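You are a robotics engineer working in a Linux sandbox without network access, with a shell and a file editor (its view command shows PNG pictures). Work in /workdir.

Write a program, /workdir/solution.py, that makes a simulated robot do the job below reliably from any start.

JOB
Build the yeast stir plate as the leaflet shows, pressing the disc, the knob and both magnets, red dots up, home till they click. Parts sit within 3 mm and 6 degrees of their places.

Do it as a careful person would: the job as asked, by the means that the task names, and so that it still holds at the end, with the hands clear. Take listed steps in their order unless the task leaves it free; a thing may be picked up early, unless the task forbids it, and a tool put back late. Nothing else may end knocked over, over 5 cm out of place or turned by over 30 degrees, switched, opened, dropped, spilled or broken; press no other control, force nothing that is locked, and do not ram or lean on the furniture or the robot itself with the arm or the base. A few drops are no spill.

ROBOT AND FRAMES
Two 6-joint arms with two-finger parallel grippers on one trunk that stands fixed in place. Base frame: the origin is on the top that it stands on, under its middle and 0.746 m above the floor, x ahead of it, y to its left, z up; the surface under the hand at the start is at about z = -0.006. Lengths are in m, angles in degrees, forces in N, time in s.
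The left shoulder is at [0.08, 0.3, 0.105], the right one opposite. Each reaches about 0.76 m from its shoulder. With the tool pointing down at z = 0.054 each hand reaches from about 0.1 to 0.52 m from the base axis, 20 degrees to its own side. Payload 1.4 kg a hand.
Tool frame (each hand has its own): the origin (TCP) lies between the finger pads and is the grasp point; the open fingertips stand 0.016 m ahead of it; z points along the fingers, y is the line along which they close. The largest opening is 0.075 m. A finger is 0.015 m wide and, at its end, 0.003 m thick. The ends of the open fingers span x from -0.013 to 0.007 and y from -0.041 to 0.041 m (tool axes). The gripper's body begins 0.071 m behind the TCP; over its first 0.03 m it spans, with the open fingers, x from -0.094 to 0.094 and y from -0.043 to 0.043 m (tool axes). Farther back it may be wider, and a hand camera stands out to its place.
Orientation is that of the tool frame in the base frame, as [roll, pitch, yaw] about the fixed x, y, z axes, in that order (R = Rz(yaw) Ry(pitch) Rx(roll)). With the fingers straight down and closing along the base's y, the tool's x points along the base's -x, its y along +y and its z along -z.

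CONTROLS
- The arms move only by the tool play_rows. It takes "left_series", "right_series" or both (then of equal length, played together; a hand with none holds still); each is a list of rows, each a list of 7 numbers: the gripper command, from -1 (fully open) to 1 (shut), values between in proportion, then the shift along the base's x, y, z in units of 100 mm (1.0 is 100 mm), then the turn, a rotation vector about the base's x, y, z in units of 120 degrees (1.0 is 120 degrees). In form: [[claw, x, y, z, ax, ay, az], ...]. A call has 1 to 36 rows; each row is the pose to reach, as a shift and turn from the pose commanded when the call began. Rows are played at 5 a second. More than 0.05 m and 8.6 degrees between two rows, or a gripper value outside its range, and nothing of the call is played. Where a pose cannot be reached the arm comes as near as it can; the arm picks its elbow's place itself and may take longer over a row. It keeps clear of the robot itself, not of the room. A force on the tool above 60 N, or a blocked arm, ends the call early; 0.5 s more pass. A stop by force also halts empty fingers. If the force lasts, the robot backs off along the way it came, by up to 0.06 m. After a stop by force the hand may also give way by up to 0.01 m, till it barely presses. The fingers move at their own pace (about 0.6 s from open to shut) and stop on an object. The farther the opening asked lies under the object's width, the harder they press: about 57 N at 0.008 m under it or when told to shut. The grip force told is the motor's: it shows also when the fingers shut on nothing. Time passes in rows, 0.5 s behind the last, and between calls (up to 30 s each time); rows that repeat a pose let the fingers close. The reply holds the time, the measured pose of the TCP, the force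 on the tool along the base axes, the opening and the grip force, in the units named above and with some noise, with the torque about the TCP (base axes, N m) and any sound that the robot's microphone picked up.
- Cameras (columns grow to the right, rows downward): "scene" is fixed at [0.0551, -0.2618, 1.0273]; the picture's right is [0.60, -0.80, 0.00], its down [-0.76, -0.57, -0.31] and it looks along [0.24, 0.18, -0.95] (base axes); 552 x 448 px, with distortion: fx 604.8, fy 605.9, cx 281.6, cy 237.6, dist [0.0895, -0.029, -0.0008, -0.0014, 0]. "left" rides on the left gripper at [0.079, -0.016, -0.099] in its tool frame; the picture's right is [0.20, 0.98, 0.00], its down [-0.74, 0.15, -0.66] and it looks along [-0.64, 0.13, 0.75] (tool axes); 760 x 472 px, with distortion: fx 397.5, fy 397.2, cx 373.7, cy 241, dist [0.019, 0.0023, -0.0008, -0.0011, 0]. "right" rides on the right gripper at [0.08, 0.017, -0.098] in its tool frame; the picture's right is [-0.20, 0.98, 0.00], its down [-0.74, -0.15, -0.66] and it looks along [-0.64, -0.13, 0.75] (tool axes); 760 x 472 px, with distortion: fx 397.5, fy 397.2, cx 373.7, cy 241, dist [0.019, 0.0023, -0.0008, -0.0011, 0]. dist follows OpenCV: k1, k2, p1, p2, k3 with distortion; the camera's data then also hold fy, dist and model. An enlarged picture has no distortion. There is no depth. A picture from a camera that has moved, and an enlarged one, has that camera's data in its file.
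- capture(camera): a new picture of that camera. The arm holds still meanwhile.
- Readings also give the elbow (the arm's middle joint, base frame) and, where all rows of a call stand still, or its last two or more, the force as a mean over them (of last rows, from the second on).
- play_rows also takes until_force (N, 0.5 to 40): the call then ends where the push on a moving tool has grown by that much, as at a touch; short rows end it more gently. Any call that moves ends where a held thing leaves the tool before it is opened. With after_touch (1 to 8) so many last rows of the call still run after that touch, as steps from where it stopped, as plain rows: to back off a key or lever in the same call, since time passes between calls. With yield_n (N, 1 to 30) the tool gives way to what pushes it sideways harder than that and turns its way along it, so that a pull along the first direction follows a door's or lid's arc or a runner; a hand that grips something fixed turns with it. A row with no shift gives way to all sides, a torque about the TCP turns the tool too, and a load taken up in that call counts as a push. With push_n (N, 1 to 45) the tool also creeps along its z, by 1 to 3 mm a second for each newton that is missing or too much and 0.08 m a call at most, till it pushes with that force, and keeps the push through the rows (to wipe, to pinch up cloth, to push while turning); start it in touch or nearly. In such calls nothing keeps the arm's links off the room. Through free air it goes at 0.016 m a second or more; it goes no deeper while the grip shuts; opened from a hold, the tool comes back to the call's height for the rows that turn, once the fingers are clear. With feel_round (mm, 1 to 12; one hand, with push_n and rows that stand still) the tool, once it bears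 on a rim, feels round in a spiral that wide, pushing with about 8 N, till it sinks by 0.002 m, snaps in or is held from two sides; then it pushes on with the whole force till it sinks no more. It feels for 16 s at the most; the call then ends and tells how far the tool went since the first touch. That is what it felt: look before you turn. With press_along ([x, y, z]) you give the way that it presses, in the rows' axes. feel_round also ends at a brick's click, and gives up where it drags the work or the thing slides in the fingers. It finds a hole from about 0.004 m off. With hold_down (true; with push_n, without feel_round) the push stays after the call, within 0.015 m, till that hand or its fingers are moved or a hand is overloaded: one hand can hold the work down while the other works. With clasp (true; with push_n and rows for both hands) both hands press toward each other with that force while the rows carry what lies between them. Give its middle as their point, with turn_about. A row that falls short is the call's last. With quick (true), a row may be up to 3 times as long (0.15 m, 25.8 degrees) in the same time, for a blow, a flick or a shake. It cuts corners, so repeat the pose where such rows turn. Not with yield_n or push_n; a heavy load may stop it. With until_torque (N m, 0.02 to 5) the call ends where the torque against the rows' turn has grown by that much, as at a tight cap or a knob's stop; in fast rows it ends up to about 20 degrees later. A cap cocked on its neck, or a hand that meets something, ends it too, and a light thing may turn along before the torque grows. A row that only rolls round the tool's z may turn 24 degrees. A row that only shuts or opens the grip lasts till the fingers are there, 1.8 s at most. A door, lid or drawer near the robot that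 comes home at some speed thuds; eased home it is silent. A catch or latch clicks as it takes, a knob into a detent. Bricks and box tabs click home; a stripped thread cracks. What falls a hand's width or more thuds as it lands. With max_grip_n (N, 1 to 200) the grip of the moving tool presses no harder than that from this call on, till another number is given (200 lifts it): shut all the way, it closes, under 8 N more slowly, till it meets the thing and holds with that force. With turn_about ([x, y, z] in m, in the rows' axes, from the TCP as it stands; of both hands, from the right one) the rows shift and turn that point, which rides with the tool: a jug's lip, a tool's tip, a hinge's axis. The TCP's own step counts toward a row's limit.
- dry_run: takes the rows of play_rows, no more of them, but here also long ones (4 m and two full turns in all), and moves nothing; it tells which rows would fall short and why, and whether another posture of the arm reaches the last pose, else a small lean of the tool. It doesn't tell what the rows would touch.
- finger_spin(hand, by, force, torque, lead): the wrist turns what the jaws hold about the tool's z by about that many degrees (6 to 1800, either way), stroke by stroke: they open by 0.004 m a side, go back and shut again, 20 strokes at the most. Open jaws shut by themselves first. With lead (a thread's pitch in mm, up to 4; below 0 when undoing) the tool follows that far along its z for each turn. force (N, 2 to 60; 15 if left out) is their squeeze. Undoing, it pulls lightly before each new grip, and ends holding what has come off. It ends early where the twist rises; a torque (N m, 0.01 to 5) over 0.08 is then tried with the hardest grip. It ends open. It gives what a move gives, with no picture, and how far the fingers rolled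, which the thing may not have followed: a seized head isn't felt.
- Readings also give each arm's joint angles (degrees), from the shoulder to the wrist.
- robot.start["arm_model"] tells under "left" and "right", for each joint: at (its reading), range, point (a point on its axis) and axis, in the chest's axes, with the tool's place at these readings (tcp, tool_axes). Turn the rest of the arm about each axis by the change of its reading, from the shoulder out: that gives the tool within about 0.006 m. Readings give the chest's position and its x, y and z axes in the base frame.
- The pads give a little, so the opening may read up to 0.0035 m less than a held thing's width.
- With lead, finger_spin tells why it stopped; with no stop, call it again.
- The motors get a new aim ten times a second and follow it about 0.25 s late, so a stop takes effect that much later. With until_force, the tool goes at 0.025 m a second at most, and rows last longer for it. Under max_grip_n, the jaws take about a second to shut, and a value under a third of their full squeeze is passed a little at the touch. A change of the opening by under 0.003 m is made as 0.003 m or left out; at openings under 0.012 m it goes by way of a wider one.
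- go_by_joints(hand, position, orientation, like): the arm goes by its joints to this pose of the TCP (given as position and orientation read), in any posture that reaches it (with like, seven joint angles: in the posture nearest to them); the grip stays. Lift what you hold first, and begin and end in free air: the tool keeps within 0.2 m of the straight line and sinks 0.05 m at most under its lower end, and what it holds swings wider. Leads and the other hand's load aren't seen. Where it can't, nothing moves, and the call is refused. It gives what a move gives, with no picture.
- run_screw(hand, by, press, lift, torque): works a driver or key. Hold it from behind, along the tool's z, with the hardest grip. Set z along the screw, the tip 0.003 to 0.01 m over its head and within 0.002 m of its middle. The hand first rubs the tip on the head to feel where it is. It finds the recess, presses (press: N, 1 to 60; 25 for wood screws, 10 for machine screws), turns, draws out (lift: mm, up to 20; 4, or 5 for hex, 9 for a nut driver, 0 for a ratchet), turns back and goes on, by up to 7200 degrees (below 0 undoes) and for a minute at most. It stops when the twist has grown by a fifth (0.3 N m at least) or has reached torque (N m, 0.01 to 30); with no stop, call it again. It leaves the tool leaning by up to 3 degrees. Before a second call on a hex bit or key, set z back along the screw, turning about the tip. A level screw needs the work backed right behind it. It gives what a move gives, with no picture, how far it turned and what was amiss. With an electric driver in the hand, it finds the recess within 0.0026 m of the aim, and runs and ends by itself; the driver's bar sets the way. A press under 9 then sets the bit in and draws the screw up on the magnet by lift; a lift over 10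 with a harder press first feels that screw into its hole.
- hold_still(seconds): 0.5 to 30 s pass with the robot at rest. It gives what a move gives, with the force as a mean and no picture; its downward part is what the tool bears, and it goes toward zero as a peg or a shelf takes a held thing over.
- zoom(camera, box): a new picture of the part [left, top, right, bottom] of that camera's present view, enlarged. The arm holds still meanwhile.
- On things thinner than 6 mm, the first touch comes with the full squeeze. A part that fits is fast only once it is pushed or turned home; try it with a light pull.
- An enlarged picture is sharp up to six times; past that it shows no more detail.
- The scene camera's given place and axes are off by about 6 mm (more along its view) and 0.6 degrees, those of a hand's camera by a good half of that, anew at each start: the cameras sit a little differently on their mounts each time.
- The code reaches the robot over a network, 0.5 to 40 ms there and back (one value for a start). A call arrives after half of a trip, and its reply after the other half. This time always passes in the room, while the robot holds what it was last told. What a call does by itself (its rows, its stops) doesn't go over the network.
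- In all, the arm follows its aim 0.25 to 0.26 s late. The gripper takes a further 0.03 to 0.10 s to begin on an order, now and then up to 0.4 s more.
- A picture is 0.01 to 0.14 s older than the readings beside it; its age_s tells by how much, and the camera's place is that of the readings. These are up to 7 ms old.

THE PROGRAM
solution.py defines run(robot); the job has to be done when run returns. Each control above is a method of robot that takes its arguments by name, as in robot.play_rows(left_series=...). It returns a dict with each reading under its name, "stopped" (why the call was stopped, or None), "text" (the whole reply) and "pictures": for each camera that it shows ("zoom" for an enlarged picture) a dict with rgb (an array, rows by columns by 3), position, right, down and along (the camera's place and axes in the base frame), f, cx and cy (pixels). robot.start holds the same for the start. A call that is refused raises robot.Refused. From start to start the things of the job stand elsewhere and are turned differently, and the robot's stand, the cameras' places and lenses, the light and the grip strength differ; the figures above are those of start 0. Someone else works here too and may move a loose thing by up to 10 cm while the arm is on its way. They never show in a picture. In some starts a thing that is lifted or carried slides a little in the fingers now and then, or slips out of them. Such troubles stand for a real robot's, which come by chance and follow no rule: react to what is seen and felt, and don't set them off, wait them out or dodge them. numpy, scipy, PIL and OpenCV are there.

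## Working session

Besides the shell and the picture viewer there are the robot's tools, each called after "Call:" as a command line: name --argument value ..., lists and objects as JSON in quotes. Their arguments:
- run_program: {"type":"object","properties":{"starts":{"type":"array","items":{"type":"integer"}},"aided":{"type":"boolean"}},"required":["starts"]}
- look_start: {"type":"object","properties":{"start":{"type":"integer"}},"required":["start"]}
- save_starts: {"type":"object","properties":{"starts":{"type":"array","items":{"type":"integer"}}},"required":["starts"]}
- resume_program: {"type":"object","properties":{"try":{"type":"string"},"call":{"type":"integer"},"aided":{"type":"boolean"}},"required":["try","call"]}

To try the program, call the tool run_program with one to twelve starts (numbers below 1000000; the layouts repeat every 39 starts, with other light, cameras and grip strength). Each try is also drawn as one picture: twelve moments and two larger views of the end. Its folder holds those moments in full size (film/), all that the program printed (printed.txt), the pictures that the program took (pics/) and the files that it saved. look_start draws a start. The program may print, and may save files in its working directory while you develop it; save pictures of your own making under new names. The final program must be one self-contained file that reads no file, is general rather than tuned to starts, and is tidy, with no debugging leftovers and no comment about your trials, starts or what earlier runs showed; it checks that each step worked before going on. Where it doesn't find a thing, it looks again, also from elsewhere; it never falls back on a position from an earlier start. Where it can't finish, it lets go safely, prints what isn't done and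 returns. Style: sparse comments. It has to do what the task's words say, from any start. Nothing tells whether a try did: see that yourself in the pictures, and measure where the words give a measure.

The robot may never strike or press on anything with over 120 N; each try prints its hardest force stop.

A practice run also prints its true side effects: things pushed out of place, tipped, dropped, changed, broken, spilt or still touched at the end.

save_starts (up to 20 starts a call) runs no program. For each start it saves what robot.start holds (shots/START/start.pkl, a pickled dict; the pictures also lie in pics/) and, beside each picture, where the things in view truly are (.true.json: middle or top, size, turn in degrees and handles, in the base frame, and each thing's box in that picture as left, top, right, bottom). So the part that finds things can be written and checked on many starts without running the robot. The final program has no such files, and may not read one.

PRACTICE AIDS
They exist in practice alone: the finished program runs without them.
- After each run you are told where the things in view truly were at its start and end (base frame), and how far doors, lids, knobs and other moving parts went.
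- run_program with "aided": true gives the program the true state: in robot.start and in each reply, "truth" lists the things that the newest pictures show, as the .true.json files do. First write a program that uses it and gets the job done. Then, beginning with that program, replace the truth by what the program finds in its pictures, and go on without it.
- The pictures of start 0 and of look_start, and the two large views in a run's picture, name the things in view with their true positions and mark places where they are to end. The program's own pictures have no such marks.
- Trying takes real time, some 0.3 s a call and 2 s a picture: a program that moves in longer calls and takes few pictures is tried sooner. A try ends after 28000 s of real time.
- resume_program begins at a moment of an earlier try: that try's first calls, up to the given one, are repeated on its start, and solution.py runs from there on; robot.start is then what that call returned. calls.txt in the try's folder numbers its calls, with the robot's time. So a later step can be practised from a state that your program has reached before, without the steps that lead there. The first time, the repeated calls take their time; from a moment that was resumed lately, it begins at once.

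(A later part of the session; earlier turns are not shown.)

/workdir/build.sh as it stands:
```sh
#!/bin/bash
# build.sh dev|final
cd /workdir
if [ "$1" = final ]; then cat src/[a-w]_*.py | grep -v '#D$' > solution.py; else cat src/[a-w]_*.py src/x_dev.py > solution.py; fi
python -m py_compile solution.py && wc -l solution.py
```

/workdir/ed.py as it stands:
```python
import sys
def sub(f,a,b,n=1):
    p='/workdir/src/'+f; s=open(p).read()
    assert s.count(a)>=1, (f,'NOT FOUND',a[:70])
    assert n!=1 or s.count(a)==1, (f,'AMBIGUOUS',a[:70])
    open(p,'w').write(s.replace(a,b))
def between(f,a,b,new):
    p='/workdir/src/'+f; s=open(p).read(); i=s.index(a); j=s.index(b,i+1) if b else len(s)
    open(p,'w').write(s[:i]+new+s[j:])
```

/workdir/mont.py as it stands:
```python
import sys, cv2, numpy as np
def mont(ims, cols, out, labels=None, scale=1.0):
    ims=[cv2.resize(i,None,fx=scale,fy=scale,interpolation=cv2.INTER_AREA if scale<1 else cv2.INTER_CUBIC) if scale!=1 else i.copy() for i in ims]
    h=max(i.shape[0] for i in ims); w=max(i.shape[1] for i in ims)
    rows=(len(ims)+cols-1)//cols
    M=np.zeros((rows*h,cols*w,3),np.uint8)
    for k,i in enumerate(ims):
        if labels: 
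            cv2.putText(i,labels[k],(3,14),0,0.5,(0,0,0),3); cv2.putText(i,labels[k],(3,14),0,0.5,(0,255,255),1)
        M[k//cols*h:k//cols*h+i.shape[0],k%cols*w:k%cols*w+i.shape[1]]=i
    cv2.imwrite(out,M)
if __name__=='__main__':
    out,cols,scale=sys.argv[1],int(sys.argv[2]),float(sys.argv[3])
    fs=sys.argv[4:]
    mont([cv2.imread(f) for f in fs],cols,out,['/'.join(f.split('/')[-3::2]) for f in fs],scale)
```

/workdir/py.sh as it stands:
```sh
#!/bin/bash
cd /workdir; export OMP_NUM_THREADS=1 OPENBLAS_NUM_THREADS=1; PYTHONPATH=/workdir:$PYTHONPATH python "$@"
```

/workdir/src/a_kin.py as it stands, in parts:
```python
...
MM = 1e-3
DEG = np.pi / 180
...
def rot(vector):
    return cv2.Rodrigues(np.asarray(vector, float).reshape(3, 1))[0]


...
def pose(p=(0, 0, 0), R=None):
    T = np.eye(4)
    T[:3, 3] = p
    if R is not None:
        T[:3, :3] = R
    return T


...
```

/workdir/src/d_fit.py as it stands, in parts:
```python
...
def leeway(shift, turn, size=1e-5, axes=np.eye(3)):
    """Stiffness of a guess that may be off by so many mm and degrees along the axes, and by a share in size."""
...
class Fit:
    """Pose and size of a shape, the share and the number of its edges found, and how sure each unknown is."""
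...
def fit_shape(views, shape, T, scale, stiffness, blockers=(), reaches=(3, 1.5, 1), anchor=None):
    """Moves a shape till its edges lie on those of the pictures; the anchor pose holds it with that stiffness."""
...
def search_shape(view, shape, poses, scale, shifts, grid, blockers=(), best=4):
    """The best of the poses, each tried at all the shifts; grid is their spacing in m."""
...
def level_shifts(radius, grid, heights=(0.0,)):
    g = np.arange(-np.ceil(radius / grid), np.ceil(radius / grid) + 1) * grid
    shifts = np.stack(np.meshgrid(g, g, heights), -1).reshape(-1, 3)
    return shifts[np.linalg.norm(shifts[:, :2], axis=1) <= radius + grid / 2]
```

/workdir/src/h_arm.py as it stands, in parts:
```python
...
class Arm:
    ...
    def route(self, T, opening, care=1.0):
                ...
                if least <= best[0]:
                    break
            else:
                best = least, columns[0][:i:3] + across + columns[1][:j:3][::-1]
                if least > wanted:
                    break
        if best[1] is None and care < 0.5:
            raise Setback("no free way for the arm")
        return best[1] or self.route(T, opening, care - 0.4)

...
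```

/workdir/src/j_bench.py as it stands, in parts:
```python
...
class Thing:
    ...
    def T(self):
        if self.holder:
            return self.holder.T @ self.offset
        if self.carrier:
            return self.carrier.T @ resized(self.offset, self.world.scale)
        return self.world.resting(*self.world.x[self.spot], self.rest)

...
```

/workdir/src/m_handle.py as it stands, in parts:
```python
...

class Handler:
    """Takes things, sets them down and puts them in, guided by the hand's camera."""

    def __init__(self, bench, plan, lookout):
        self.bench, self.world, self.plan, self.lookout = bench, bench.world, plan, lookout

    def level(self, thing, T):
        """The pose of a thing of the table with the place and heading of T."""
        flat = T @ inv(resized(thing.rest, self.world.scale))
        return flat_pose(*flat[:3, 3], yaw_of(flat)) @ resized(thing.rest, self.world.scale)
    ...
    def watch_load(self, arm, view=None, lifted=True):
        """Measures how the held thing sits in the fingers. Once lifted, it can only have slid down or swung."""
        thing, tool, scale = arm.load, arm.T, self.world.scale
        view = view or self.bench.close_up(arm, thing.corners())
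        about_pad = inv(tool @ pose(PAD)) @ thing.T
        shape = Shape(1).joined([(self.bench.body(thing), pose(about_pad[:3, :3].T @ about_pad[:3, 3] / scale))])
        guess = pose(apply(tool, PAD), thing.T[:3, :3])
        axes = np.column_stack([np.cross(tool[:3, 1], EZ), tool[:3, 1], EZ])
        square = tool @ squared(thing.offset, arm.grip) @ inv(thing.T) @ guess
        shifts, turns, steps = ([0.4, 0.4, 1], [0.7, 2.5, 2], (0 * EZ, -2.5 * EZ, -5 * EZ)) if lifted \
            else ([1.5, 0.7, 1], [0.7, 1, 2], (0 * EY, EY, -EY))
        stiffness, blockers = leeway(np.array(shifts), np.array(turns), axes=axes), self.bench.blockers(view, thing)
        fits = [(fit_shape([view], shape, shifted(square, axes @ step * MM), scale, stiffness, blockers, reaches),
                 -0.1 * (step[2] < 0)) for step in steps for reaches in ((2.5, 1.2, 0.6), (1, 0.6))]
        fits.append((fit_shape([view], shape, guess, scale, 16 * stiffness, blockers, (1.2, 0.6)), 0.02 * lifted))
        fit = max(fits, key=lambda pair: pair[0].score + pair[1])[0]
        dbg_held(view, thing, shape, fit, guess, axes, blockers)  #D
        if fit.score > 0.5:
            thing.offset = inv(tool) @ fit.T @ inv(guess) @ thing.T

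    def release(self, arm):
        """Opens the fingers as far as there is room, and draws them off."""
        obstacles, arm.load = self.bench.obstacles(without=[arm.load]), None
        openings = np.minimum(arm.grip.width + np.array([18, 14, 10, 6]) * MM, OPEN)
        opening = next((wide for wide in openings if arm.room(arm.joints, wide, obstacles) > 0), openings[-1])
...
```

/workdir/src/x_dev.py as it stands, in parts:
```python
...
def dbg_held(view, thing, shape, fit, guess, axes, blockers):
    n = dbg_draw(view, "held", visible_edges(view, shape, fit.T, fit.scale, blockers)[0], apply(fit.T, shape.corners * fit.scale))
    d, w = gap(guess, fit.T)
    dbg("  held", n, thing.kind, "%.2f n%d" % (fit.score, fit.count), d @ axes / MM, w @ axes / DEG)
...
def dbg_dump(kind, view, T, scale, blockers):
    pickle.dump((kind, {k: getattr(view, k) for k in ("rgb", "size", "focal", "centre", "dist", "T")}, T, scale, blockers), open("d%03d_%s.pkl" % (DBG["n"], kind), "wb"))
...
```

```bash
cd /workdir && sed -i 's/care - 0.4)/care - 0.35)/' src/h_arm.py && ls runs | tail -30 && cat tmp/hs.py && cat r.sh t.sh m.sh && grep -n "def squared" -A14 src/*.py
```

```text
050_start199
050_start200
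050_start201
050_start202
050_start203
050_start204
051_start205
051_start206
051_start207
051_start208
051_start209
051_start210
051_start211
051_start213
051_start217
051_start240
051_start279
051_start318
052_start178
052_start212
052_start214
052_start215
052_start216
052_start217
052_start218
052_start219
052_start22
052_start221
052_start243
052_start256
import glob,re
import numpy as np
R={}
for f in sorted(glob.glob('runs/0[45]*/out.txt')):
    for l in open(f):
        m=re.search(r'held (f\d+) (\w+) ([\d.]+) n(\d+) \[(.*?)\] \[(.*?)\]',l)
        if m: R.setdefault(m.group(2),[]).append((float(m.group(3)),f[5:-8],m.group(1),np.array(m.group(5).split(),float),np.array(m.group(6).split(),float)))
for k,r in R.items():
    s=np.array([x[0] for x in r]); print(k,len(r),np.percentile(s,[0,1,5,50]).round(2))
    seen=set()
    for x in r:
        if (x[0]<0.62 or abs(x[3][2])>2.8 or abs(x[4][1])>4) and x[1] not in seen: seen.add(x[1]); print('    ',*x)
#!/bin/bash
# r.sh run from to [exclude] : out.txt by call numbers
awk -F'|' -v a=$2 -v b=$3 '$1+0>=a && $1+0<=b' runs/$1/out.txt | grep -vE "${4:-^$}" | sed 's/\[ */[/g; s/  */ /g; s/ \]/]/g; s/|[0-9]*//' | cut -c1-${W:-150}
#!/bin/bash
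# t.sh run : troubles only
for r in "$@"; do for d in runs/${r}_start*; do echo -n "== ${d#runs/} snaps $(grep -c 'heard: snap' $d/out.txt): "; grep -E "DROPPED|FALLEN|SETBACK|REPLAN|Error|END|TEXT" $d/out.txt | grep -v -e "heard: snap'\]" -e "TEXT ..head pan" | sed 's/|[0-9]*//; s/  */ /g; s/is not where it was/?/; s/hand out of reach, approached as far as the arm can/OOR/; s/ the / /g; s/SETBACK/SB/; s/REPLAN/RP/' | cut -c1-${C:-90} | tr '\n' ';' | cut -c1-${N:-900}; done; done
#!/bin/bash
# m.sh rundir cols scale n n n
d=runs/$1; c=$2; s=$3; shift 3
python mont.py tmp/m.jpg $c $s $(for n in "$@"; do ls $d/f$(printf %03d $n)_*; done)
src/k_plan.py:83:def squared(held, grip):
src/k_plan.py-84-    """A pose in the tool's frame, as the pads centre and align it."""
src/k_plan.py-85-    shift, turn = gap(pose(PAD), held @ grip.G @ pose(PAD))
src/k_plan.py-86-    return pose(PAD + shift * [1, 0, 1], rot(turn * EY)) @ pose(-PAD) @ inv(grip.G)
src/k_plan.py-87-
src/k_plan.py-88-
src/k_plan.py-89-def above(T, height):
src/k_plan.py-90-    """The tool's pose raised within the plane of its pads."""
src/k_plan.py-91-    return shifted(T, height * unit(EZ - T[2, 1] * T[:3, 1]))
src/k_plan.py-92-
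src/k_plan.py-93-
src/k_plan.py-94-def effort(arm, T, opening, obstacles, hover=HOVER):
src/k_plan.py-95-    """How awkward it is to come straight down to this tool pose; infinite where it can't be done."""
src/k_plan.py-96-    joints, margin = [], 1.0
src/k_plan.py-97-    for height in (0, hover):
```

```bash
cd /workdir && grep -h " held f" runs/0{49,50,51,52}_start*/out.txt | awk '{print $4, $5}' | python -c "
import sys,collections,numpy as np
d=collections.defaultdict(list)
for l in sys.stdin:
    k,s=l.split(); d[k].append(float(s))
for k,v in d.items(): print(k,len(v),np.percentile(v,[0,1,5,10,25,50,90]).round(2))
"; grep " held f" runs/0{49,50,51,52}_start*/out.txt | awk '$5<0.6' | cut -c1-150 | head -70
```

```text
board 207 [0.74 0.75 0.81 0.83 0.86 0.89 0.94]
fan 204 [0.17 0.24 0.29 0.87 0.9  0.93 0.96]
disc 172 [0.49 0.81 0.94 0.95 0.96 0.98 0.99]
magnet 598 [0.   0.69 0.73 0.8  0.93 0.95 0.98]
top 194 [0.69 0.8  0.82 0.83 0.85 0.87 0.91]
knob 169 [0.45 0.85 0.89 0.9  0.92 0.93 0.95]
case 12 [0.7  0.7  0.72 0.73 0.75 0.77 0.79]
runs/050_start195/out.txt:237|264   held f086 magnet 0.00 n0 [ 0.  0. -0.] [ 0. -0. -0.]
runs/051_start213/out.txt:336|374   held f121 magnet 0.59 n20 [ 0.   -0.    0.03] [ 0.    0.08 -0.01]
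runs/051_start279/out.txt:588|624   held f176 knob 0.45 n48 [-0.31  0.36 -0.26] [-0.21  0.07  0.01]
runs/052_start178/out.txt:126|160   held f047 fan 0.27 n66 [-0.1   0.1  -1.79] [-0.23  3.9   1.06]
runs/052_start178/out.txt:143|173   held f049 fan 0.28 n67 [ 0.16  0.28 -0.73] [0.11 1.65 2.07]
runs/052_start178/out.txt:148|176   held f051 fan 0.34 n83 [-0.02  0.01 -1.49] [0.68 3.25 1.75]
runs/052_start178/out.txt:151|177   held f053 fan 0.31 n75 [-0.17  0.21 -0.24] [-0.06  1.05  0.64]
runs/052_start178/out.txt:210|240   held f055 fan 0.24 n59 [-0.03  0.02 -0.2 ] [-0.05  0.08  0.21]
runs/052_start178/out.txt:258|294   held f057 fan 0.26 n64 [-0.03 -0.05 -0.13] [-0.02  0.42  0.3 ]
runs/052_start178/out.txt:266|300   held f059 fan 0.25 n60 [-0.01 -0.01 -0.07] [-0.03 -0.11  0.39]
runs/052_start178/out.txt:268|300   held f061 fan 0.28 n68 [-0.17 -0.03 -0.14] [-0.41  0.35  0.36]
runs/052_start178/out.txt:327|366   held f068 fan 0.20 n49 [-0.    0.    0.02] [-0.03  0.57  0.21]
runs/052_start178/out.txt:341|376   held f070 fan 0.27 n65 [-0.22  0.12 -0.12] [0.04 0.91 1.06]
runs/052_start178/out.txt:389|430   held f072 fan 0.29 n69 [-0.02  0.04 -0.16] [ 0.01 -0.01 -0.26]
runs/052_start178/out.txt:446|492   held f074 fan 0.27 n65 [-0.28  0.11 -0.08] [-0.33  0.96  0.5 ]
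runs/052_start178/out.txt:503|553   held f081 fan 0.17 n42 [-0.    0.01 -0.1 ] [-0.02  0.16  0.16]
runs/052_start215/out.txt:237|235   held f067 disc 0.49 n76 [ 1.24  1.17 -0.01] [ 0.02 -0.63  0.55]
```

```bash
cd /workdir && W=150 ./r.sh 052_start178 105 152 "low|feel|TEXT|arrived|between"; ./m.sh 052_start178 4 0.6 45 46 47 49 51 53 55 68
```

```text
105 fit f045 fan 0.97 n265 0.869
105 pick fan [-2.13 0.99 -0.49] [-0. 0. 0.36]
121 width 63.2 63.766 [0.24 -0.04 1.]
122 held f046 fan 0.97 n238 [0.33 -0.05 0.19] [0.03 0.16 -0.09]
126 held f047 fan 0.27 n66 [-0.1 0.1 -1.79] [-0.23 3.9 1.06]
127 fit f048 case 0.83 n158 1.0
143 held f049 fan 0.28 n67 [0.16 0.28 -0.73] [0.11 1.65 2.07]
143 fit f050 case 0.76 n131 [-0.6 0.57 0.18]
143 line [-0.61 0.86 -26.92] [-0.1 0.15 -0.1]
148 held f051 fan 0.34 n83 [-0.02 0.01 -1.49] [0.68 3.25 1.75]
148 fit f052 case 0.75 n131 [-0.18 0.63 0.17]
148 line [-0.03 1. -27.02] [-0.03 0.09 0.03]
151 held f053 fan 0.31 n75 [-0.17 0.21 -0.24] [-0.06 1.05 0.64]
151 fit f054 case 0.76 n137 [0.03 -0. 0.08]
151 line [0.05 -0.22 -27.44] [0.02 0.12 0.13]
```

View /workdir/tmp/m.jpg

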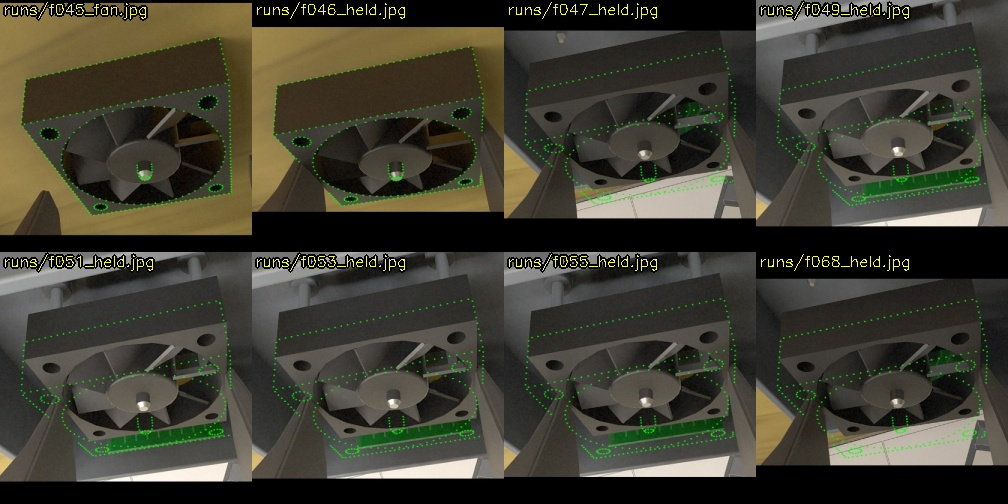

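```bash
cd /workdir && cat > tmp/e1.py <<'EOF'
from ed import *
sub('m_handle.py','''        dbg_held(view, thing, shape, fit, guess, axes, blockers)  #D
        if fit.score > 0.5:
''','''        dbg_held(view, thing, shape, fit, guess, axes, blockers)  #D
        dbg_dump("held", view, (thing.kind, shape, square, axes), scale, blockers)  #D
        if fit.score < 0.65:
            slid = search_pads(view, shape, square, scale, axes, blockers)
            dbg_held(view, thing, shape, slid, guess, axes, blockers)  #D
            fit = slid if slid.score > max(fit.score + 0.15, 0.65) else fit
        if fit.score > 0.5:
''')
sub('m_handle.py','''class Handler:
''','''def search_pads(view, shape, T, scale, axes, blockers):
    """The best fit of a held shape that may have slid and swung far within the plane of the pads."""
    poses = [pose(T[:3, 3], rot(swing * DEG * axes[:, 1]) @ T[:3, :3]) for swing in range(-24, 25, 4)]
    shifts = level_shifts(13 * MM, MM, (0, -1.5 * MM, 1.5 * MM))[:, [0, 2, 1]] @ axes.T
    stiffness = leeway(np.array([2, 1, 2]), np.array([1, 4, 3]), axes=axes)
    fits = [fit_shape([view], shape, start, scale, stiffness, blockers, (1.5, 1, 0.6))
            for start in search_shape(view, shape, poses, scale, shifts, MM, blockers, 8)]
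    return max(fits, key=lambda fit: fit.score * fit.count, default=Fit(T, scale))


class Handler:
''')
EOF
./py.sh tmp/e1.py && ./build.sh dev; grep -n "def close_up" -A22 src/j_bench.py
```

```text
2881 solution.py
159:    def close_up(self, arm, points, border=6 * MM):
160-        lens = self.lenses[arm.hand]
161-        lens.T = arm.T @ self.world.mount(arm.hand)
162-        uv = lens.project((points[:, None] + box_corners(-1, 1, -1, 1, 0, 0)[::2] * border).reshape(-1, 3))
163-        uv = np.clip(uv, 0, lens.size)
164-        half = lens.size / 2 * np.clip((np.ptp(uv, axis=0) / lens.size).max(), 1 / 5, 0.95)
165-        middle = np.clip((uv.min(0) + uv.max(0)) / 2, half, lens.size - half)
166-        box = [*(middle - half).tolist(), *(middle + half).tolist()]
167-        return self.view(arm.hand, self.take(self.robot.zoom(camera=arm.hand, box=box))["pictures"]["zoom"], True)
168-
169-    def mosaic(self):
170-        w, h = self.lenses["scene"].size.tolist()
171-        boxes = [[w * u, h * v, w * (u + 0.35), h * (v + 0.35)] for v in (0, 0.325, 0.65) for u in (0, 0.325, 0.65)]
172-        tiles = [self.take(self.robot.zoom(camera="scene", box=box))["pictures"]["zoom"] for box in boxes]
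173-        return self.view("scene", stitched(tiles), True)
174-
175-    def others(self, thing):
176-        own = [thing] + [other for other, _ in self.riders(thing)]
177-        return [other for other in self.things
178-                if other not in own and not other.root.missing and (other.on_table or other.root.carrier)]
179-
180-    def blockers(self, view, thing):
181-        solids = view.robot + [hull_planes(self.leaflet.corners())]
```

Call:
run_program --starts '[178,256,217,295,334,215,279]'

```text
start 178: the program ran to its end; ended at 226 s after 255 calls; force stops 0; side effects: none; picture: runs/053_start178/film.png
truly, at the start (base frame, m): stir plate case middle [0.321, -0.171, 0.021], turned -52.0 degrees; speed board middle [0.194, -0.013, 0.02], turned -52.0 degrees; fan middle [0.29, 0.176, 0.006], turned -154.0 degrees; stir plate top middle [0.425, -0.405, 0.005], turned -178.0 degrees; magnet disc middle [0.298, 0.024, 0.0], turned 106.0 degrees; magnet middle [0.16, -0.183, 0.0], turned -85.0 degrees; magnet middle [0.191, -0.098, 0.0], turned 15.0 degrees; leaflet middle [0.567, -0.008, 0.122], turned -37.0 degrees; slotted block middle [0.194, -0.013, 0.002], turned -52.0 degrees
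truly, at the end (base frame, m): stir plate case middle [0.321, -0.171, 0.021], turned -52.0 degrees; speed board middle [0.169, 0.167, 0.013], turned -53.0 degrees; fan middle [0.29, 0.176, 0.006], turned -154.0 degrees; stir plate top middle [0.425, -0.405, 0.005], turned -178.0 degrees; magnet disc middle [0.298, 0.024, 0.0], turned 106.0 degrees; magnet middle [0.16, -0.183, 0.0], turned -85.0 degrees; magnet middle [0.191, -0.098, 0.0], turned 15.0 degrees; slotted block middle [0.195, -0.013, 0.002], turned -52.0 degrees
Not done: board, fan, disc, magnet, magnet, top, knob still to be put in (Can't pickle <class '<run_path>.Shape'>: import of module '<run_path>' failed).

start 256: the program ran to its end; ended at 227 s after 264 calls; force stops 0; side effects: none; picture: runs/053_start256/film.png
truly, at the start (base frame, m): stir plate case middle [0.321, -0.171, 0.021], turned -52.0 degrees; speed board middle [0.194, -0.013, 0.02], turned -52.0 degrees; fan middle [0.29, 0.176, 0.006], turned -154.0 degrees; stir plate top middle [0.425, -0.405, 0.005], turned -178.0 degrees; magnet disc middle [0.298, 0.024, 0.0], turned 106.0 degrees; magnet middle [0.16, -0.183, 0.0], turned -85.0 degrees; magnet middle [0.191, -0.098, 0.0], turned 15.0 degrees; leaflet middle [0.567, -0.008, 0.122], turned -37.0 degrees; slotted block middle [0.194, -0.013, 0.002], turned -52.0 degrees
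truly, at the end (base frame, m): stir plate case middle [0.321, -0.171, 0.021], turned -52.0 degrees; speed board middle [0.169, 0.203, -0.003], turned -51.0 degrees; fan middle [0.29, 0.176, 0.006], turned -154.0 degrees; stir plate top middle [0.425, -0.405, 0.005], turned -178.0 degrees; magnet disc middle [0.298, 0.024, 0.0], turned 106.0 degrees; magnet middle [0.16, -0.183, 0.0], turned -85.0 degrees; magnet middle [0.191, -0.098, 0.0], turned 15.0 degrees; speed knob middle [0.194, -0.288, 0.004], turned -179.0 degrees; slotted block middle [0.194, -0.013, 0.002], turned -52.0 degrees
Not done: board, fan, disc, magnet, magnet, top, knob still to be put in (Can't pickle <class '<run_path>.Shape'>: import of module '<run_path>' failed).

start 217: the program ran to its end; ended at 432 s after 279 calls; force stops 0; side effects: none; picture: runs/053_start217/film.png
truly, at the start (base frame, m): stir plate case middle [0.321, -0.171, 0.021], turned -52.0 degrees; speed board middle [0.194, -0.013, 0.02], turned -52.0 degrees; fan middle [0.29, 0.176, 0.006], turned -154.0 degrees; stir plate top middle [0.425, -0.405, 0.005], turned -178.0 degrees; magnet disc middle [0.298, 0.024, 0.0], turned 106.0 degrees; magnet middle [0.16, -0.183, 0.0], turned -85.0 degrees; magnet middle [0.191, -0.098, 0.0], turned 15.0 degrees; speed knob middle [0.194, -0.288, 0.004], turned -179.0 degrees; leaflet middle [0.567, -0.008, 0.122], turned -37.0 degrees; slotted block middle [0.194, -0.013, 0.002], turned -52.0 degrees
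truly, at the end (base frame, m): stir plate case middle [0.321, -0.171, 0.021], turned -52.0 degrees; speed board middle [0.221, 0.043, 0.024], turned -143.0 degrees; fan middle [0.29, 0.176, 0.006], turned -154.0 degrees; stir plate top middle [0.425, -0.405, 0.005], turned -178.0 degrees; magnet disc middle [0.298, 0.024, 0.0], turned 106.0 degrees; magnet middle [0.16, -0.183, 0.0], turned -85.0 degrees; magnet middle [0.191, -0.098, 0.0], turned 15.0 degrees; speed knob middle [0.194, -0.288, 0.004], turned -179.0 degrees; slotted block middle [0.195, -0.013, 0.002], turned -52.0 degrees
Not done: board, fan, disc, magnet, magnet, top, knob still to be put in (no grip reaches the board).

start 295: the program ran to its end; ended at 230 s after 271 calls; force stops 0; side effects: none; picture: runs/053_start295/film.png
truly, at the start (base frame, m): stir plate case middle [0.321, -0.171, 0.021], turned -52.0 degrees; speed board middle [0.194, -0.013, 0.02], turned -52.0 degrees; fan middle [0.29, 0.176, 0.006], turned -154.0 degrees; stir plate top middle [0.425, -0.405, 0.005], turned -178.0 degrees; magnet disc middle [0.298, 0.024, 0.0], turned 106.0 degrees; magnet middle [0.16, -0.183, 0.0], turned -85.0 degrees; magnet middle [0.191, -0.098, 0.0], turned 15.0 degrees; speed knob middle [0.194, -0.288, 0.004], turned -179.0 degrees; leaflet middle [0.567, -0.008, 0.122], turned -37.0 degrees; slotted block middle [0.194, -0.013, 0.002], turned -52.0 degrees
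truly, at the end (base frame, m): stir plate case middle [0.321, -0.171, 0.021], turned -52.0 degrees; speed board middle [0.139, 0.204, 0.013], turned -51.0 degrees; fan middle [0.29, 0.176, 0.006], turned -154.0 degrees; stir plate top middle [0.425, -0.405, 0.005], turned -178.0 degrees; magnet disc middle [0.298, 0.024, 0.0], turned 106.0 degrees; magnet middle [0.16, -0.183, 0.0], turned -85.0 degrees; magnet middle [0.191, -0.098, 0.0], turned 15.0 degrees; speed knob middle [0.194, -0.288, 0.004], turned -179.0 degrees; slotted block middle [0.195, -0.013, 0.002], turned -52.0 degrees
Not done: board, fan, disc, magnet, magnet, top, knob still to be put in (Can't pickle <class '<run_path>.Shape'>: import of module '<run_path>' failed).

start 334: the program ran to its end; ended at 228 s after 264 calls; force stops 0; side effects: none; picture: runs/053_start334/film.png
truly, at the start (base frame, m): stir plate case middle [0.321, -0.171, 0.021], turned -52.0 degrees; speed board middle [0.194, -0.013, 0.02], turned -52.0 degrees; fan middle [0.29, 0.176, 0.006], turned -154.0 degrees; stir plate top middle [0.425, -0.405, 0.005], turned -178.0 degrees; magnet disc middle [0.298, 0.024, 0.0], turned 106.0 degrees; magnet middle [0.16, -0.183, 0.0], turned -85.0 degrees; magnet middle [0.191, -0.098, 0.0], turned 15.0 degrees; speed knob middle [0.194, -0.288, 0.004], turned -179.0 degrees; leaflet middle [0.567, -0.008, 0.122], turned -37.0 degrees; slotted block middle [0.194, -0.013, 0.002], turned -52.0 degrees
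truly, at the end (base frame, m): stir plate case middle [0.321, -0.171, 0.021], turned -52.0 degrees; speed board middle [0.169, 0.165, 0.013], turned -51.0 degrees; fan middle [0.29, 0.176, 0.006], turned -154.0 degrees; stir plate top middle [0.425, -0.405, 0.005], turned -178.0 degrees; magnet disc middle [0.298, 0.024, 0.0], turned 106.0 degrees; magnet middle [0.16, -0.183, 0.0], turned -85.0 degrees; magnet middle [0.191, -0.098, 0.0], turned 15.0 degrees; speed knob middle [0.194, -0.288, 0.004], turned -179.0 degrees; slotted block middle [0.194, -0.013, 0.002], turned -52.0 degrees
Not done: board, fan, disc, magnet, magnet, top, knob still to be put in (Can't pickle <class '<run_path>.Shape'>: import of module '<run_path>' failed).

start 215: the program ran to its end; ended at 320 s after 270 calls; force stops 0; side effects: none; picture: runs/053_start215/film.png
truly, at the start (base frame, m): stir plate case middle [0.235, -0.156, 0.022], turned -82.0 degrees; speed board middle [0.285, 0.028, 0.021], turned -52.0 degrees; fan middle [0.132, 0.113, 0.009], turned -145.0 degrees; stir plate top middle [0.358, -0.415, 0.008], turned -153.0 degrees; magnet disc middle [0.289, 0.125, 0.004], turned -92.0 degrees; magnet middle [0.273, -0.284, 0.004], turned -37.0 degrees; magnet middle [0.237, 0.115, 0.004], turned 81.0 degrees; speed knob middle [0.442, -0.146, 0.007], turned -130.0 degrees; leaflet middle [0.612, -0.073, 0.136], turned -84.0 degrees; slotted block middle [0.285, 0.028, 0.006], turned -52.0 degrees; dried wort tub middle [0.573, 0.573, 0.072], turned -80.0 degrees
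truly, at the end (base frame, m): stir plate case middle [0.266, -0.178, 0.022], turned -90.0 degrees; speed board middle [0.218, -0.419, 0.015], turned 141.0 degrees; fan middle [0.132, 0.113, 0.009], turned -145.0 degrees; stir plate top middle [0.358, -0.415, 0.008], turned -153.0 degrees; magnet disc middle [0.289, 0.125, 0.004], turned -92.0 degrees; magnet middle [0.273, -0.284, 0.004], turned -37.0 degrees; magnet middle [0.237, 0.115, 0.004], turned 81.0 degrees; speed knob middle [0.442, -0.146, 0.007], turned -130.0 degrees; dried wort tub middle [0.573, 0.573, 0.072], turned -80.0 degrees; slotted block middle [0.285, 0.028, 0.006], turned -53.0 degrees
Not done: board, fan, disc, magnet, magnet, top, knob still to be put in (Can't pickle <class '<run_path>.Shape'>: import of module '<run_path>' failed).

start 279: the program ran to its end; ended at 289 s after 263 calls; force stops 0; side effects: sp board on the floor; picture: runs/053_start279/film.png
truly, at the start (base frame, m): stir plate case middle [0.452, -0.162, 0.014], turned 152.0 degrees; speed board middle [0.374, 0.064, 0.014], turned -43.0 degrees; fan middle [0.173, 0.022, 0.002], turned -131.0 degrees; stir plate top middle [0.59, 0.017, 0.0], turned 98.0 degrees; magnet disc middle [0.287, -0.029, -0.004], turned 35.0 degrees; magnet middle [0.243, 0.12, -0.004], turned 143.0 degrees; magnet middle [0.314, -0.094, -0.004], turned 87.0 degrees; speed knob middle [0.784, -0.123, 0.0], turned -27.0 degrees; leaflet middle [0.51, 0.273, 0.118], turned -22.0 degrees; slotted block middle [0.374, 0.064, -0.002], turned -43.0 degrees
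truly, at the end (base frame, m): stir plate case middle [0.452, -0.162, 0.014], turned 152.0 degrees; speed board middle [0.241, -0.39, -0.746], turned -28.0 degrees; fan middle [0.173, 0.022, 0.002], turned -131.0 degrees; stir plate top middle [0.59, 0.017, 0.0], turned 98.0 degrees; magnet disc middle [0.287, -0.029, -0.004], turned 35.0 degrees; magnet middle [0.243, 0.12, -0.004], turned 143.0 degrees; magnet middle [0.314, -0.094, -0.004], turned 87.0 degrees; speed knob middle [0.784, -0.123, 0.0], turned -27.0 degrees; leaflet middle [0.51, 0.273, 0.118], turned -22.0 degrees; slotted block middle [0.374, 0.064, -0.002], turned -43.0 degrees
Not done: board, fan, disc, magnet, magnet, top, knob still to be put in (Can't pickle <class '<run_path>.Shape'>: import of module '<run_path>' failed).
```

```bash
cd /workdir && sed -n 94,359p src/k_plan.py
```

```text
def effort(arm, T, opening, obstacles, hover=HOVER):
    """How awkward it is to come straight down to this tool pose; infinite where it can't be done."""
    joints, margin = [], 1.0
    for height in (0, hover):
        q = solve_joints(arm.hand, shifted(T, height * EZ))
        if joint_margin(q) < -5 * DEG:
            return np.inf
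        joints.append(q)
        motors = arm.motor_angles(q)
        margin = min(margin, joint_margin(motors))
        from_pole = np.linalg.norm(link_balls(arm.hand, motors)[:, :2], axis=1).min()
        if from_pole < 0.11 or any(norm((motors - q) * [2, 1, 1, 1, 1, 0.5]) < 20 * DEG for q in arm.barred):
            return np.inf
    gripper = moved_balls(T, hand_balls(arm.hand, opening))
    from_foot, from_berth = cdist([ARM_BASE[arm.other.hand][:2], arm.other.berth[:2]], gripper[:, :2]).min(1)
    apart = min(from_foot, from_berth + 0.04)
    if margin < 2 * DEG or from_foot < 0.12 or (gripper[:, 2] - gripper[:, 3]).min() < arm.world.table:
        return np.inf
    room = ROOMY
    for t in (0, 0.25, 1):
        room = min(room, arm.room(joints[0] + t * (joints[1] - joints[0]), opening, obstacles))
        if room < 0:
            return np.inf
    cramped = ramp(room, 8 * MM, 0) + ramp(apart, 0.25, 0.12) + ramp(apply(T, -WRIST_TO_TCP)[0], 0.17, 0.12)
    return float(ramp(margin, 14 * DEG, 0) + 1.5 * cramped)


def cheapest(moves, extra):
    """The move with the least cost once the extra cost is added, or None."""
    best = None
    for move in sorted(moves, key=lambda m: m.cost):
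        if best and move.cost >= best.cost - 0.05:
            break
        cost = move.cost + extra(move)
        if cost < (best.cost if best else np.inf):
            best = move._replace(cost=cost)
    return best


def feasible(moves, extra):
    priced = (move._replace(cost=move.cost + extra(move)) for move in moves)
    return [move for move in priced if np.isfinite(move.cost)]


class Planner:
    """Chooses arm, grip and, where no grip serves both ends of a move, a stop on the table."""

    def __init__(self, bench):
        self.bench, self.world = bench, bench.world
        self.random, self.jitter = np.random.default_rng(0), 0.0
        self.footing = []

    def moves(self, some_grips, goal=None):
        return [Move(grip.cost + self.jitter * self.random.random(), arm, grip, goal)
                for arm in self.bench.arms for grip in some_grips]

    def taking(self, thing, T=None):
        """The cost of taking the thing at that pose, for each move."""
        T, obstacles = thing.T if T is None else T, self.bench.obstacles(without=[thing])
        return lambda move, at=T: effort(move.arm, at @ move.grip.G, move.grip.wide, obstacles)

    def starts(self, thing, some_grips):
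        if thing.holder:
            return [Move(0, thing.holder, thing.holder.grip, None)]
        return feasible(self.moves(some_grips), self.taking(thing))

    def parent(self, part):
        return getattr(self.bench, SEATS[part.kind].parent)

    def seats(self, part):
        """The free poses at which the part belongs, in its parent's frame."""
        seat, parent = SEATS[part.kind], self.parent(part)
        taken = [other.offset[:3, 3] for other in self.bench.things if other.carrier is parent and other is not part]
        square_up = -yaw_of(parent.offset) if part.kind == "disc" else 0
        return [pose(np.array(place) * MM) @ spin(square_up + 2 * np.pi * k / seat.ways)
                for place in seat.places for k in range(seat.ways)
                if all(norm(np.array(place) * MM - other) > 8 * MM for other in taken)]

    def seating(self, part, some_grips, case_pose=None):
        """The moves that can end with the part in its seat, with the case where it is or at another pose."""
        bench, scale = self.bench, self.world.scale
        base, obstacles = self.parent(part).T, bench.obstacles(without=[part])
        if case_pose is not None:
            base, body = case_pose @ inv(bench.case.T) @ base, bench.body(bench.case)
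            obstacles = bench.obstacles(without=[part] + [t for t in bench.things if t.root is bench.case])
            solids = moved_solids(case_pose, body.solids, scale)
            obstacles.append(Obstacle(apply(case_pose, body.corners * scale), MM, solids))
        hover = (SEATS[part.kind].entry + 25) * MM
        moves = [move for seat in self.seats(part) for move in self.moves(some_grips, seat)]
        if part is bench.top:  # it hides all of the case but a console beside the fingers
            moves = [move._replace(cost=move.cost + 4 * abs((move.goal @ move.grip.G)[0, 1])) for move in moves]
        return feasible(moves, lambda move: effort(
            move.arm, base @ resized(move.goal, scale) @ move.grip.G, move.grip.width + 2 * MM, obstacles, hover))

    def direct(self, part):
        """The best move that takes the part from where it is to its seat, and all that can end there."""
        endings = self.seating(part, grips(part, UPRIGHT))
        endings = [move for move in endings if abs(move.grip.G[2, 0]) < 0.5 or part.kind == "board"] or endings
        if part.kind in ROUND:
            best = {}
            for move in sorted(endings, key=lambda m: -m.cost):
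                best[move.arm, round(move.grip.G[2, 0], 2)] = move
            endings = [move._replace(grip=move.grip._replace(G=spin(a) @ move.grip.G), goal=move.goal @ spin(-a))
                       for move in best.values() for a in np.radians(np.arange(0, 360, 15))]
        return part.rest is UPRIGHT and cheapest(endings, self.taking(part)), endings

    def going_on(self, part):
        """The best way to its seat for a part that is already held."""
        grip = part.holder.grip._replace(G=inv(part.offset))
        turns = np.radians(np.arange(0, 360, 15 if part.kind in ROUND else 360))
        endings = [move._replace(goal=move.goal @ spin(a)) for a in turns
                   for move in self.seating(part, [grip._replace(G=spin(a) @ grip.G)]) if move.arm is part.holder]
        return min(endings, key=lambda move: move.cost, default=None)

    def stops(self, thing, rest, turns):
        """Free poses on the table for the thing, the nearest and roomiest first."""
        bench, here = self.bench, thing.middle()
        self.footing += [other.middle()[:2] for other in bench.things if other.on_table and other.kind != "magnet"]
        before_leaflet = apply(bench.leaflet.T, box_corners(-0.38, 0.38, -0.38, 0, 0, 0))
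        edges = hull_planes(np.vstack([self.footing, before_leaflet[:, :2]]))
        places = table_grid(0.02, 0)[5:30, 10:-10, :2].reshape(-1, 2) + self.random.random(2) * 0.02
        places = places[(places @ edges[:, :2].T + edges[:, 2]).max(1) < 0.02]
        own = [thing] + [other for other, _ in bench.riders(thing)]
        obstacles = [Obstacle(o.corners, o.margin) for o in bench.obstacles(without=own)]
        radius = np.ptp(thing.shape.corners[:, :2], axis=0).min() / 2
        rooms = np.array([clearance(obstacles, np.array([[x, y, self.world.table + 5 * MM, radius]]), 0.07)
                          for x, y in places])
        costs = 3 * np.linalg.norm(places - here[:2], axis=1) + ramp(rooms, 0.07, 0)
        now = yaw_of(thing.T @ inv(thing.rest))
        order = sorted((cost + 0.3 * abs(wrap(turn)), *place, now + turn)
                       for cost, place, room in zip(costs, places, rooms) if room > 12 * MM for turn in turns)
        balls = thing.balls(np.eye(4))
        for cost, x, y, yaw in order:
            T = self.world.resting(x, y, yaw, rest)
            yield cost, T, lambda at=T: clearance(obstacles, moved_balls(at, balls)) > 10 * MM

    def transfer(self, thing, some_grips, arms, sequel, rest=None, step=30):
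        """The best move to a stop on the table within reach of one of the arms; sequel prices what follows there."""
        taking, starts = self.taking(thing), self.starts(thing, some_grips)
        if not starts:
            return None
        found, began, turns = [], time.process_time(), np.radians(np.arange(0, 360, step))
        for cost, T, free in self.stops(thing, thing.rest if rest is None else rest, turns):
            spans = {arm: norm((T[:3, 3] - ARM_BASE[arm.hand])[:2]) for arm in self.bench.arms}
            if not any(0.17 < spans[arm] < 0.44 for arm in arms) or not any(spans[move.arm] < 0.6 for move in starts):
                continue
            move = free() and cheapest(starts, lambda m: taking(m, T))
            cost += move.cost + sequel(T) if move else np.inf
            if np.isfinite(cost):
                found.append(move._replace(cost=cost, goal=T))
            if len(found) >= 25 or time.process_time() - began > (5 if found else 40):
                break
        dbg("transfer", thing.kind, len(starts), len(found), time.process_time() - began)  #D
        return min(found, key=lambda m: m.cost, default=None)

    def price(self, moves, extra):
        best = cheapest(moves, extra)
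        return best.cost if best else np.inf

    def handing_over(self, part, endings):
        taking = self.taking(part)
        return self.transfer(part, grips(part, part.rest), {move.arm for move in endings},
                             lambda T: self.price(endings, lambda move: taking(move, T)))

    def setting_down(self, thing):
        if thing.astray:
            return self.righting(thing)
        return self.transfer(thing, [], [thing.holder], lambda T: 0)

    def righting(self, thing):
        """The move that sets a fallen thing on the table as nearly upright as the wrist allows."""
        from_above = [grip for grip in salvaging_grips(thing) if (thing.T @ grip.G)[2, 2] < -0.55]
        starts, obstacles, options = self.starts(thing, from_above), self.bench.obstacles(without=[thing]), []

        def closing_in(move):
            T, (_, width, wide, _) = thing.T @ move.grip.G, move.grip
            stages = ((HOVER, wide), (18 * MM, wide), (9 * MM, wide), (0, (width + wide) / 2), (0, width))
            return abs(T[2, 1]) + max(effort(move.arm, above(T, height), opening, obstacles, 0)
                                      for height, opening in stages)

        for move in starts if thing.holder else feasible(starts, closing_in):
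            G = move.grip.G
            tilt = np.arctan2(-G[2, 0], -G[2, 2])
            for k, limits in enumerate(((-24, 35), (-32, 45), (-40, 55))):
                turned = spin(tilt - np.clip(tilt, *np.radians(limits)), G[:3, 1])
                lean = np.arccos(min(turned[2, 2], 1)) / DEG
                rest = pose(-apply(turned, thing.shape.corners)[:, 2].min() * EZ) @ turned
                options.append((move.cost + k + lean / 12, move.grip, rest))
        options.sort(key=lambda option: option[0])
        dbg("righting", len(options), [(round(c, 1), round(r[2, 2], 2)) for c, g, r in options[:6]])  #D
        moves = (self.transfer(thing, [grip], self.bench.arms, lambda T: 0, rest) for _, grip, rest in options[:8])
        return next(filter(None, moves), None)

    def pressing(self, part):
        return cheapest(self.moves(presses(part)), self.taking(part))

    def dragging(self, part):
        """The stroke of the fingertips that slides a part toward easy reach; its goal is the shift."""
        T, here, moves = part.T, part.middle(), []
        obstacles = self.bench.obstacles(without=[part])
        middle = np.append(here[:2], self.world.table + min(1.4 * (here[2] - self.world.table), 13 * MM))

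        def awkward(point):
            return 30 * min(max(abs(norm((point - base)[:2]) - 0.33) - 0.1, 0) for base in ARM_BASE.values())

        for heading in np.radians(np.arange(0, 360, 15)):
            way, room, strokes = rot(EZ * heading) @ EX, ROOMY, []
            for length in np.arange(1, 7) * 0.02:
                room = clearance(obstacles, part.balls(shifted(T, length * way)), room)
                if room > 5 * MM and length > 0.03 and awkward(here + length * way) <= max(awkward(here) - 0.5, 0):
                    strokes.append((awkward(here + length * way) + ramp(room, ROOMY, 0) + 3 * length, length))
            rim = 25 * MM * self.world.scale if part.kind == "top" else ((part.corners() - here) @ way).min()
            for (cost, length), arm, slope, roll, inset in itertools.product(
                    sorted(strokes)[:2], [arm for arm in self.bench.arms if norm(here - ARM_BASE[arm.hand]) < 0.85],
                    (0, 20, 35, 44, *range(50, 76, 3)), (0, -20, 20, -35, 35, -50, 50, -65, 65, -90, 90), (0, 20)):
                touch = middle + (rim + (inset - 5 - 10 * np.cos(slope * DEG) ** 2) * MM) * way
                extra = (slope + 0.15 * abs(roll)) / 25 + inset / 7 + 0.3 * self.jitter * self.random.random()
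                moves.append(Move(cost + extra, arm, (touch, slope, roll), length * way))

        def stroke(move):
            start = fingertip_at(move.arm.hand, *move.grip)
            beyond = shifted(start, 10 * MM * unit(here - ARM_BASE[move.arm.hand]))
            cost = effort(move.arm, start, 0, obstacles, 25 * MM) + 3 * (solve_joints(move.arm.hand, beyond) is None)
            return cost + (effort(move.arm, shifted(start, move.goal), 0, obstacles) if np.isfinite(cost) else 0)

        move = cheapest(moves, lambda move: stroke(move) / 4)
        dbg("dragging", len(moves), move and move.grip)  #D
        return move and move._replace(grip=Grip(inv(T) @ fingertip_at(move.arm.hand, *move.grip), 0, 0, 0))

    def raising(self, magnet, endings):
        """The move that leaves a lying magnet nearly upright, or else one to where that can be done."""
        lean = 17 * DEG
        leaning = pose(EZ * 5.2 * MM * np.sin(lean)) @ spin(lean, EX)
        taking, slanted = self.taking(magnet), raising_grips(magnet)

        def afterwards(T):
            standing = pose([*T[:2, 3], self.world.table])
            return min(self.price(endings, lambda move: taking(move, standing)), 3)

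        for arms in ({move.arm for move in endings}, self.bench.arms):
            move = self.transfer(magnet, slanted, arms, afterwards, leaning)
            if move:
                return move, UPRIGHT
        options = self.moves(slanted)
        return self.transfer(magnet, grips(magnet, LYING), self.bench.arms,
                             lambda T: self.price(options, lambda move: taking(move, T))), LYING

    def case_cost(self, T):
        """How awkward the case is to work in at this pose."""
        spans = np.array([np.linalg.norm(apply(T, [(0, 0, 0), (0, -0.092, 0)])[:, :2] - base[:2], axis=1)
                          for base in ARM_BASE.values()])
        strain = np.maximum(ramp(spans, np.array([0.41, 0.45]), np.array([0.47, 0.53])), ramp(spans, 0.19, 0.15)).max(1)
        return float(4 * strain.min() + 0.7 * strain.max())

    def shifting_case(self, part):
        """The move that brings the case to where this part can be put in."""
        case, takes = self.bench.case, self.starts(part, grips(part, part.rest))

        def afterwards(T):
            if part.kind != "board":
                return self.case_cost(T)
            endings = self.seating(part, [move.grip for move in takes], T)
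            return self.case_cost(T) + min((end.cost + take.cost for end in endings for take in takes
                                            if end.arm is take.arm and end.grip is take.grip), default=np.inf)

        return self.transfer(case, grips(case, UPRIGHT), self.bench.arms, afterwards, step=20)
```

```bash
cd /workdir && grep -v "Traceback\|^  File\|^    \|^$\|pickle\|During" runs/053_start279/out.txt | tail -50 | cut -c1-140; echo; grep -E "SETBACK|REPLAN|CARRY|FIT|TEXT" runs/053_start217/out.txt | cut -c1-120 | head -50
```

```text
215|252     low [ 0.3  -0.45 65.65] 0.299 [ 1.  -0.7  1.7]
216|253     low [-0.09  0.12 63.07] 0.0 [-0.3 -0.3  0.2]
217|254     low [-0.68  0.37 60.12] 0.0 [-4.   2.2 -2.8]
218|255     low [-0.57  0.1  59.32] 0.996 [-1.3  2.  -1.6]
219|256     low [ 0.03  0.48 57.79] 1.261 [ 0.  -0.4  0.2]
220|256     low [ 0.54 -0.12 56.36] 1.636 [-0.2  0.6  0. ]
221|257     low [ 0.35  0.24 52.46] 0.0 [ 2.6 -2.4  1.5]
222|258     low [-0.31 -0.4  50.56] 0.0 [-0.4  0.9 -0.1]
223|259     low [ 0.38 -0.14 49.33] 0.573 [-0.3  0.3 -0.2]
224|260     low [ 0.18  0.04 47.03] 0.071 [0.9 0.2 0.5]
225|261     low [-0.    0.04 44.72] 0.0 [-0.9  0.3 -0.3]
226|262     low [ 0.32 -0.55 42.7 ] 0.0 [ 1.7 -0.9  1.6]
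227|263     low [ 0.12 -0.17 40.82] 0.0 [ 0.5 -1.2  1.1]
228|264     low [-0.54 -0.04 38.78] 0.0 [0.6 0.4 0.9]
229|265     low [ 0.24  0.21 37.35] 0.373 [ 0.2 -0.8  0.5]
230|266     low [-0.35  0.41 34.85] 0.0 [-0.6 -0.6 -0.1]
231|267     low [-0.13 -0.27 33.72] 0.674 [0.3 0.2 1.9]
232|268     low [ 0.27 -0.01 31.42] 0.169 [ 0.3 -0.1  0.2]
233|268     low [-0.51  0.01 29.54] 0.091 [ 0.6 -0.3  0.5]
234|269     low [ 0.88 -0.04 27.23] 0.0 [-1.6 -0.4 -2. ]
235|270     low [ 0.17 -0.27 25.83] 0.395 [ 1.5 -2.7  1. ]
236|271     low [ 0.49 -0.77 23.17] 0.0 [-0.6 -0.7  0.8]
237|272     low [-0.32  0.2  20.69] 0.0 [-0.4 -0.6  0.9]
238|273     low [-0.46  0.68 18.75] 0.0 [ 0.4 -0.2  0.2]
239|274     low [-0.27  0.54 16.36] 0.0 [ 0.9 -1.6 -0.1]
240|275     low [ 0.62  0.22 15.18] 0.623 [ 1.5 -1.6 -0.4]
241|276     low [-0.06  0.22 12.83] 0.07 [-0.6  0.5  1.1]
242|277     low [ 0.34  0.   11.07] 0.118 [ 1.9 -3.5  0.6]
243|278     low [ 0.48 -1.24  9.45] 0.291 [ 1.7 -1.1  1.3]
244|279     low [-0.33 -0.17  7.16] 0.0 [-1.9  1.6  0.2]
245|280     low [-0.03 -0.29  4.86] 0.0 [ 1.9 -1.   1.8]
246|280     low [-0.61 -0.17  3.05] 0.0 [0.7 0.2 0.5]
247|281     low [-0.13  0.18  1.45] 0.194 [-0.9 -0.3  0.5]
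248|282     low [-0.5  -0.19 -1.16] 0.0 [ 0.5 -0.1  0. ]
249|283     low [-0.5   0.09 -3.14] 0.0 [ 0.3  0.5 -0.1]
249|283   lowered [-0.5   0.09 -3.14] [ 0.3  0.5 -0.1]
251|285   TEXT ['heard: thud, thud']
252|287   released 18.0 0.283 [  1.41  -0.19 -13.11]
254|289   arrived right [-0.74  1.09 -1.54] [ 0.1   0.12 -0.02]
263|289 register scene
263|289   fit f141 case 0.82 n449 1.0
263|289   fit f142 top 0.94 n302 1.0
263|289   fit f143 fan 0.81 n240 0.866
263|289   fit f144 block 0.78 n185 0.0
263|289   fit f145 disc 0.95 n173 1.0
263|289   fit f146 knob 0.89 n125 1.0
263|289   magnet f147 [ 0.3  -0.09] k 8 0.93 rival 0.69 lying 0.93 up 0.32
263|289   magnet f148 [0.23 0.12] k 15 0.94 rival 0.66 lying 0.94 up 0.31
263|289   state s=0.950 z=-7.0 case@440,-164 top@578,13 fan@161,21 block@362,61 board:- disc@275,-30 knob@771,-127 magnet@301,-94 magnet@231
263|289 END cpu 51.732

43|54 FIT board left 2.23 24.0
52|65 SETBACK Error Traceback (most recent call last):
64|70 FIT board left 2.307 23.933
66|76 SETBACK Error Traceback (most recent call last):
80|88 SETBACK Error Traceback (most recent call last):
94|97 SETBACK Error Traceback (most recent call last):
107|106   TEXT ['heard: thud', 'stopped in row 7 (left hand): the held thing left the tool; the commanded pose is now th
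107|106 SETBACK the arm was stopped on its way
129|169 SETBACK no grip reaches the board
184|270 SETBACK the board is not to be found
240|373 SETBACK the board is not to be found
258|394 SETBACK no grip reaches the board
```

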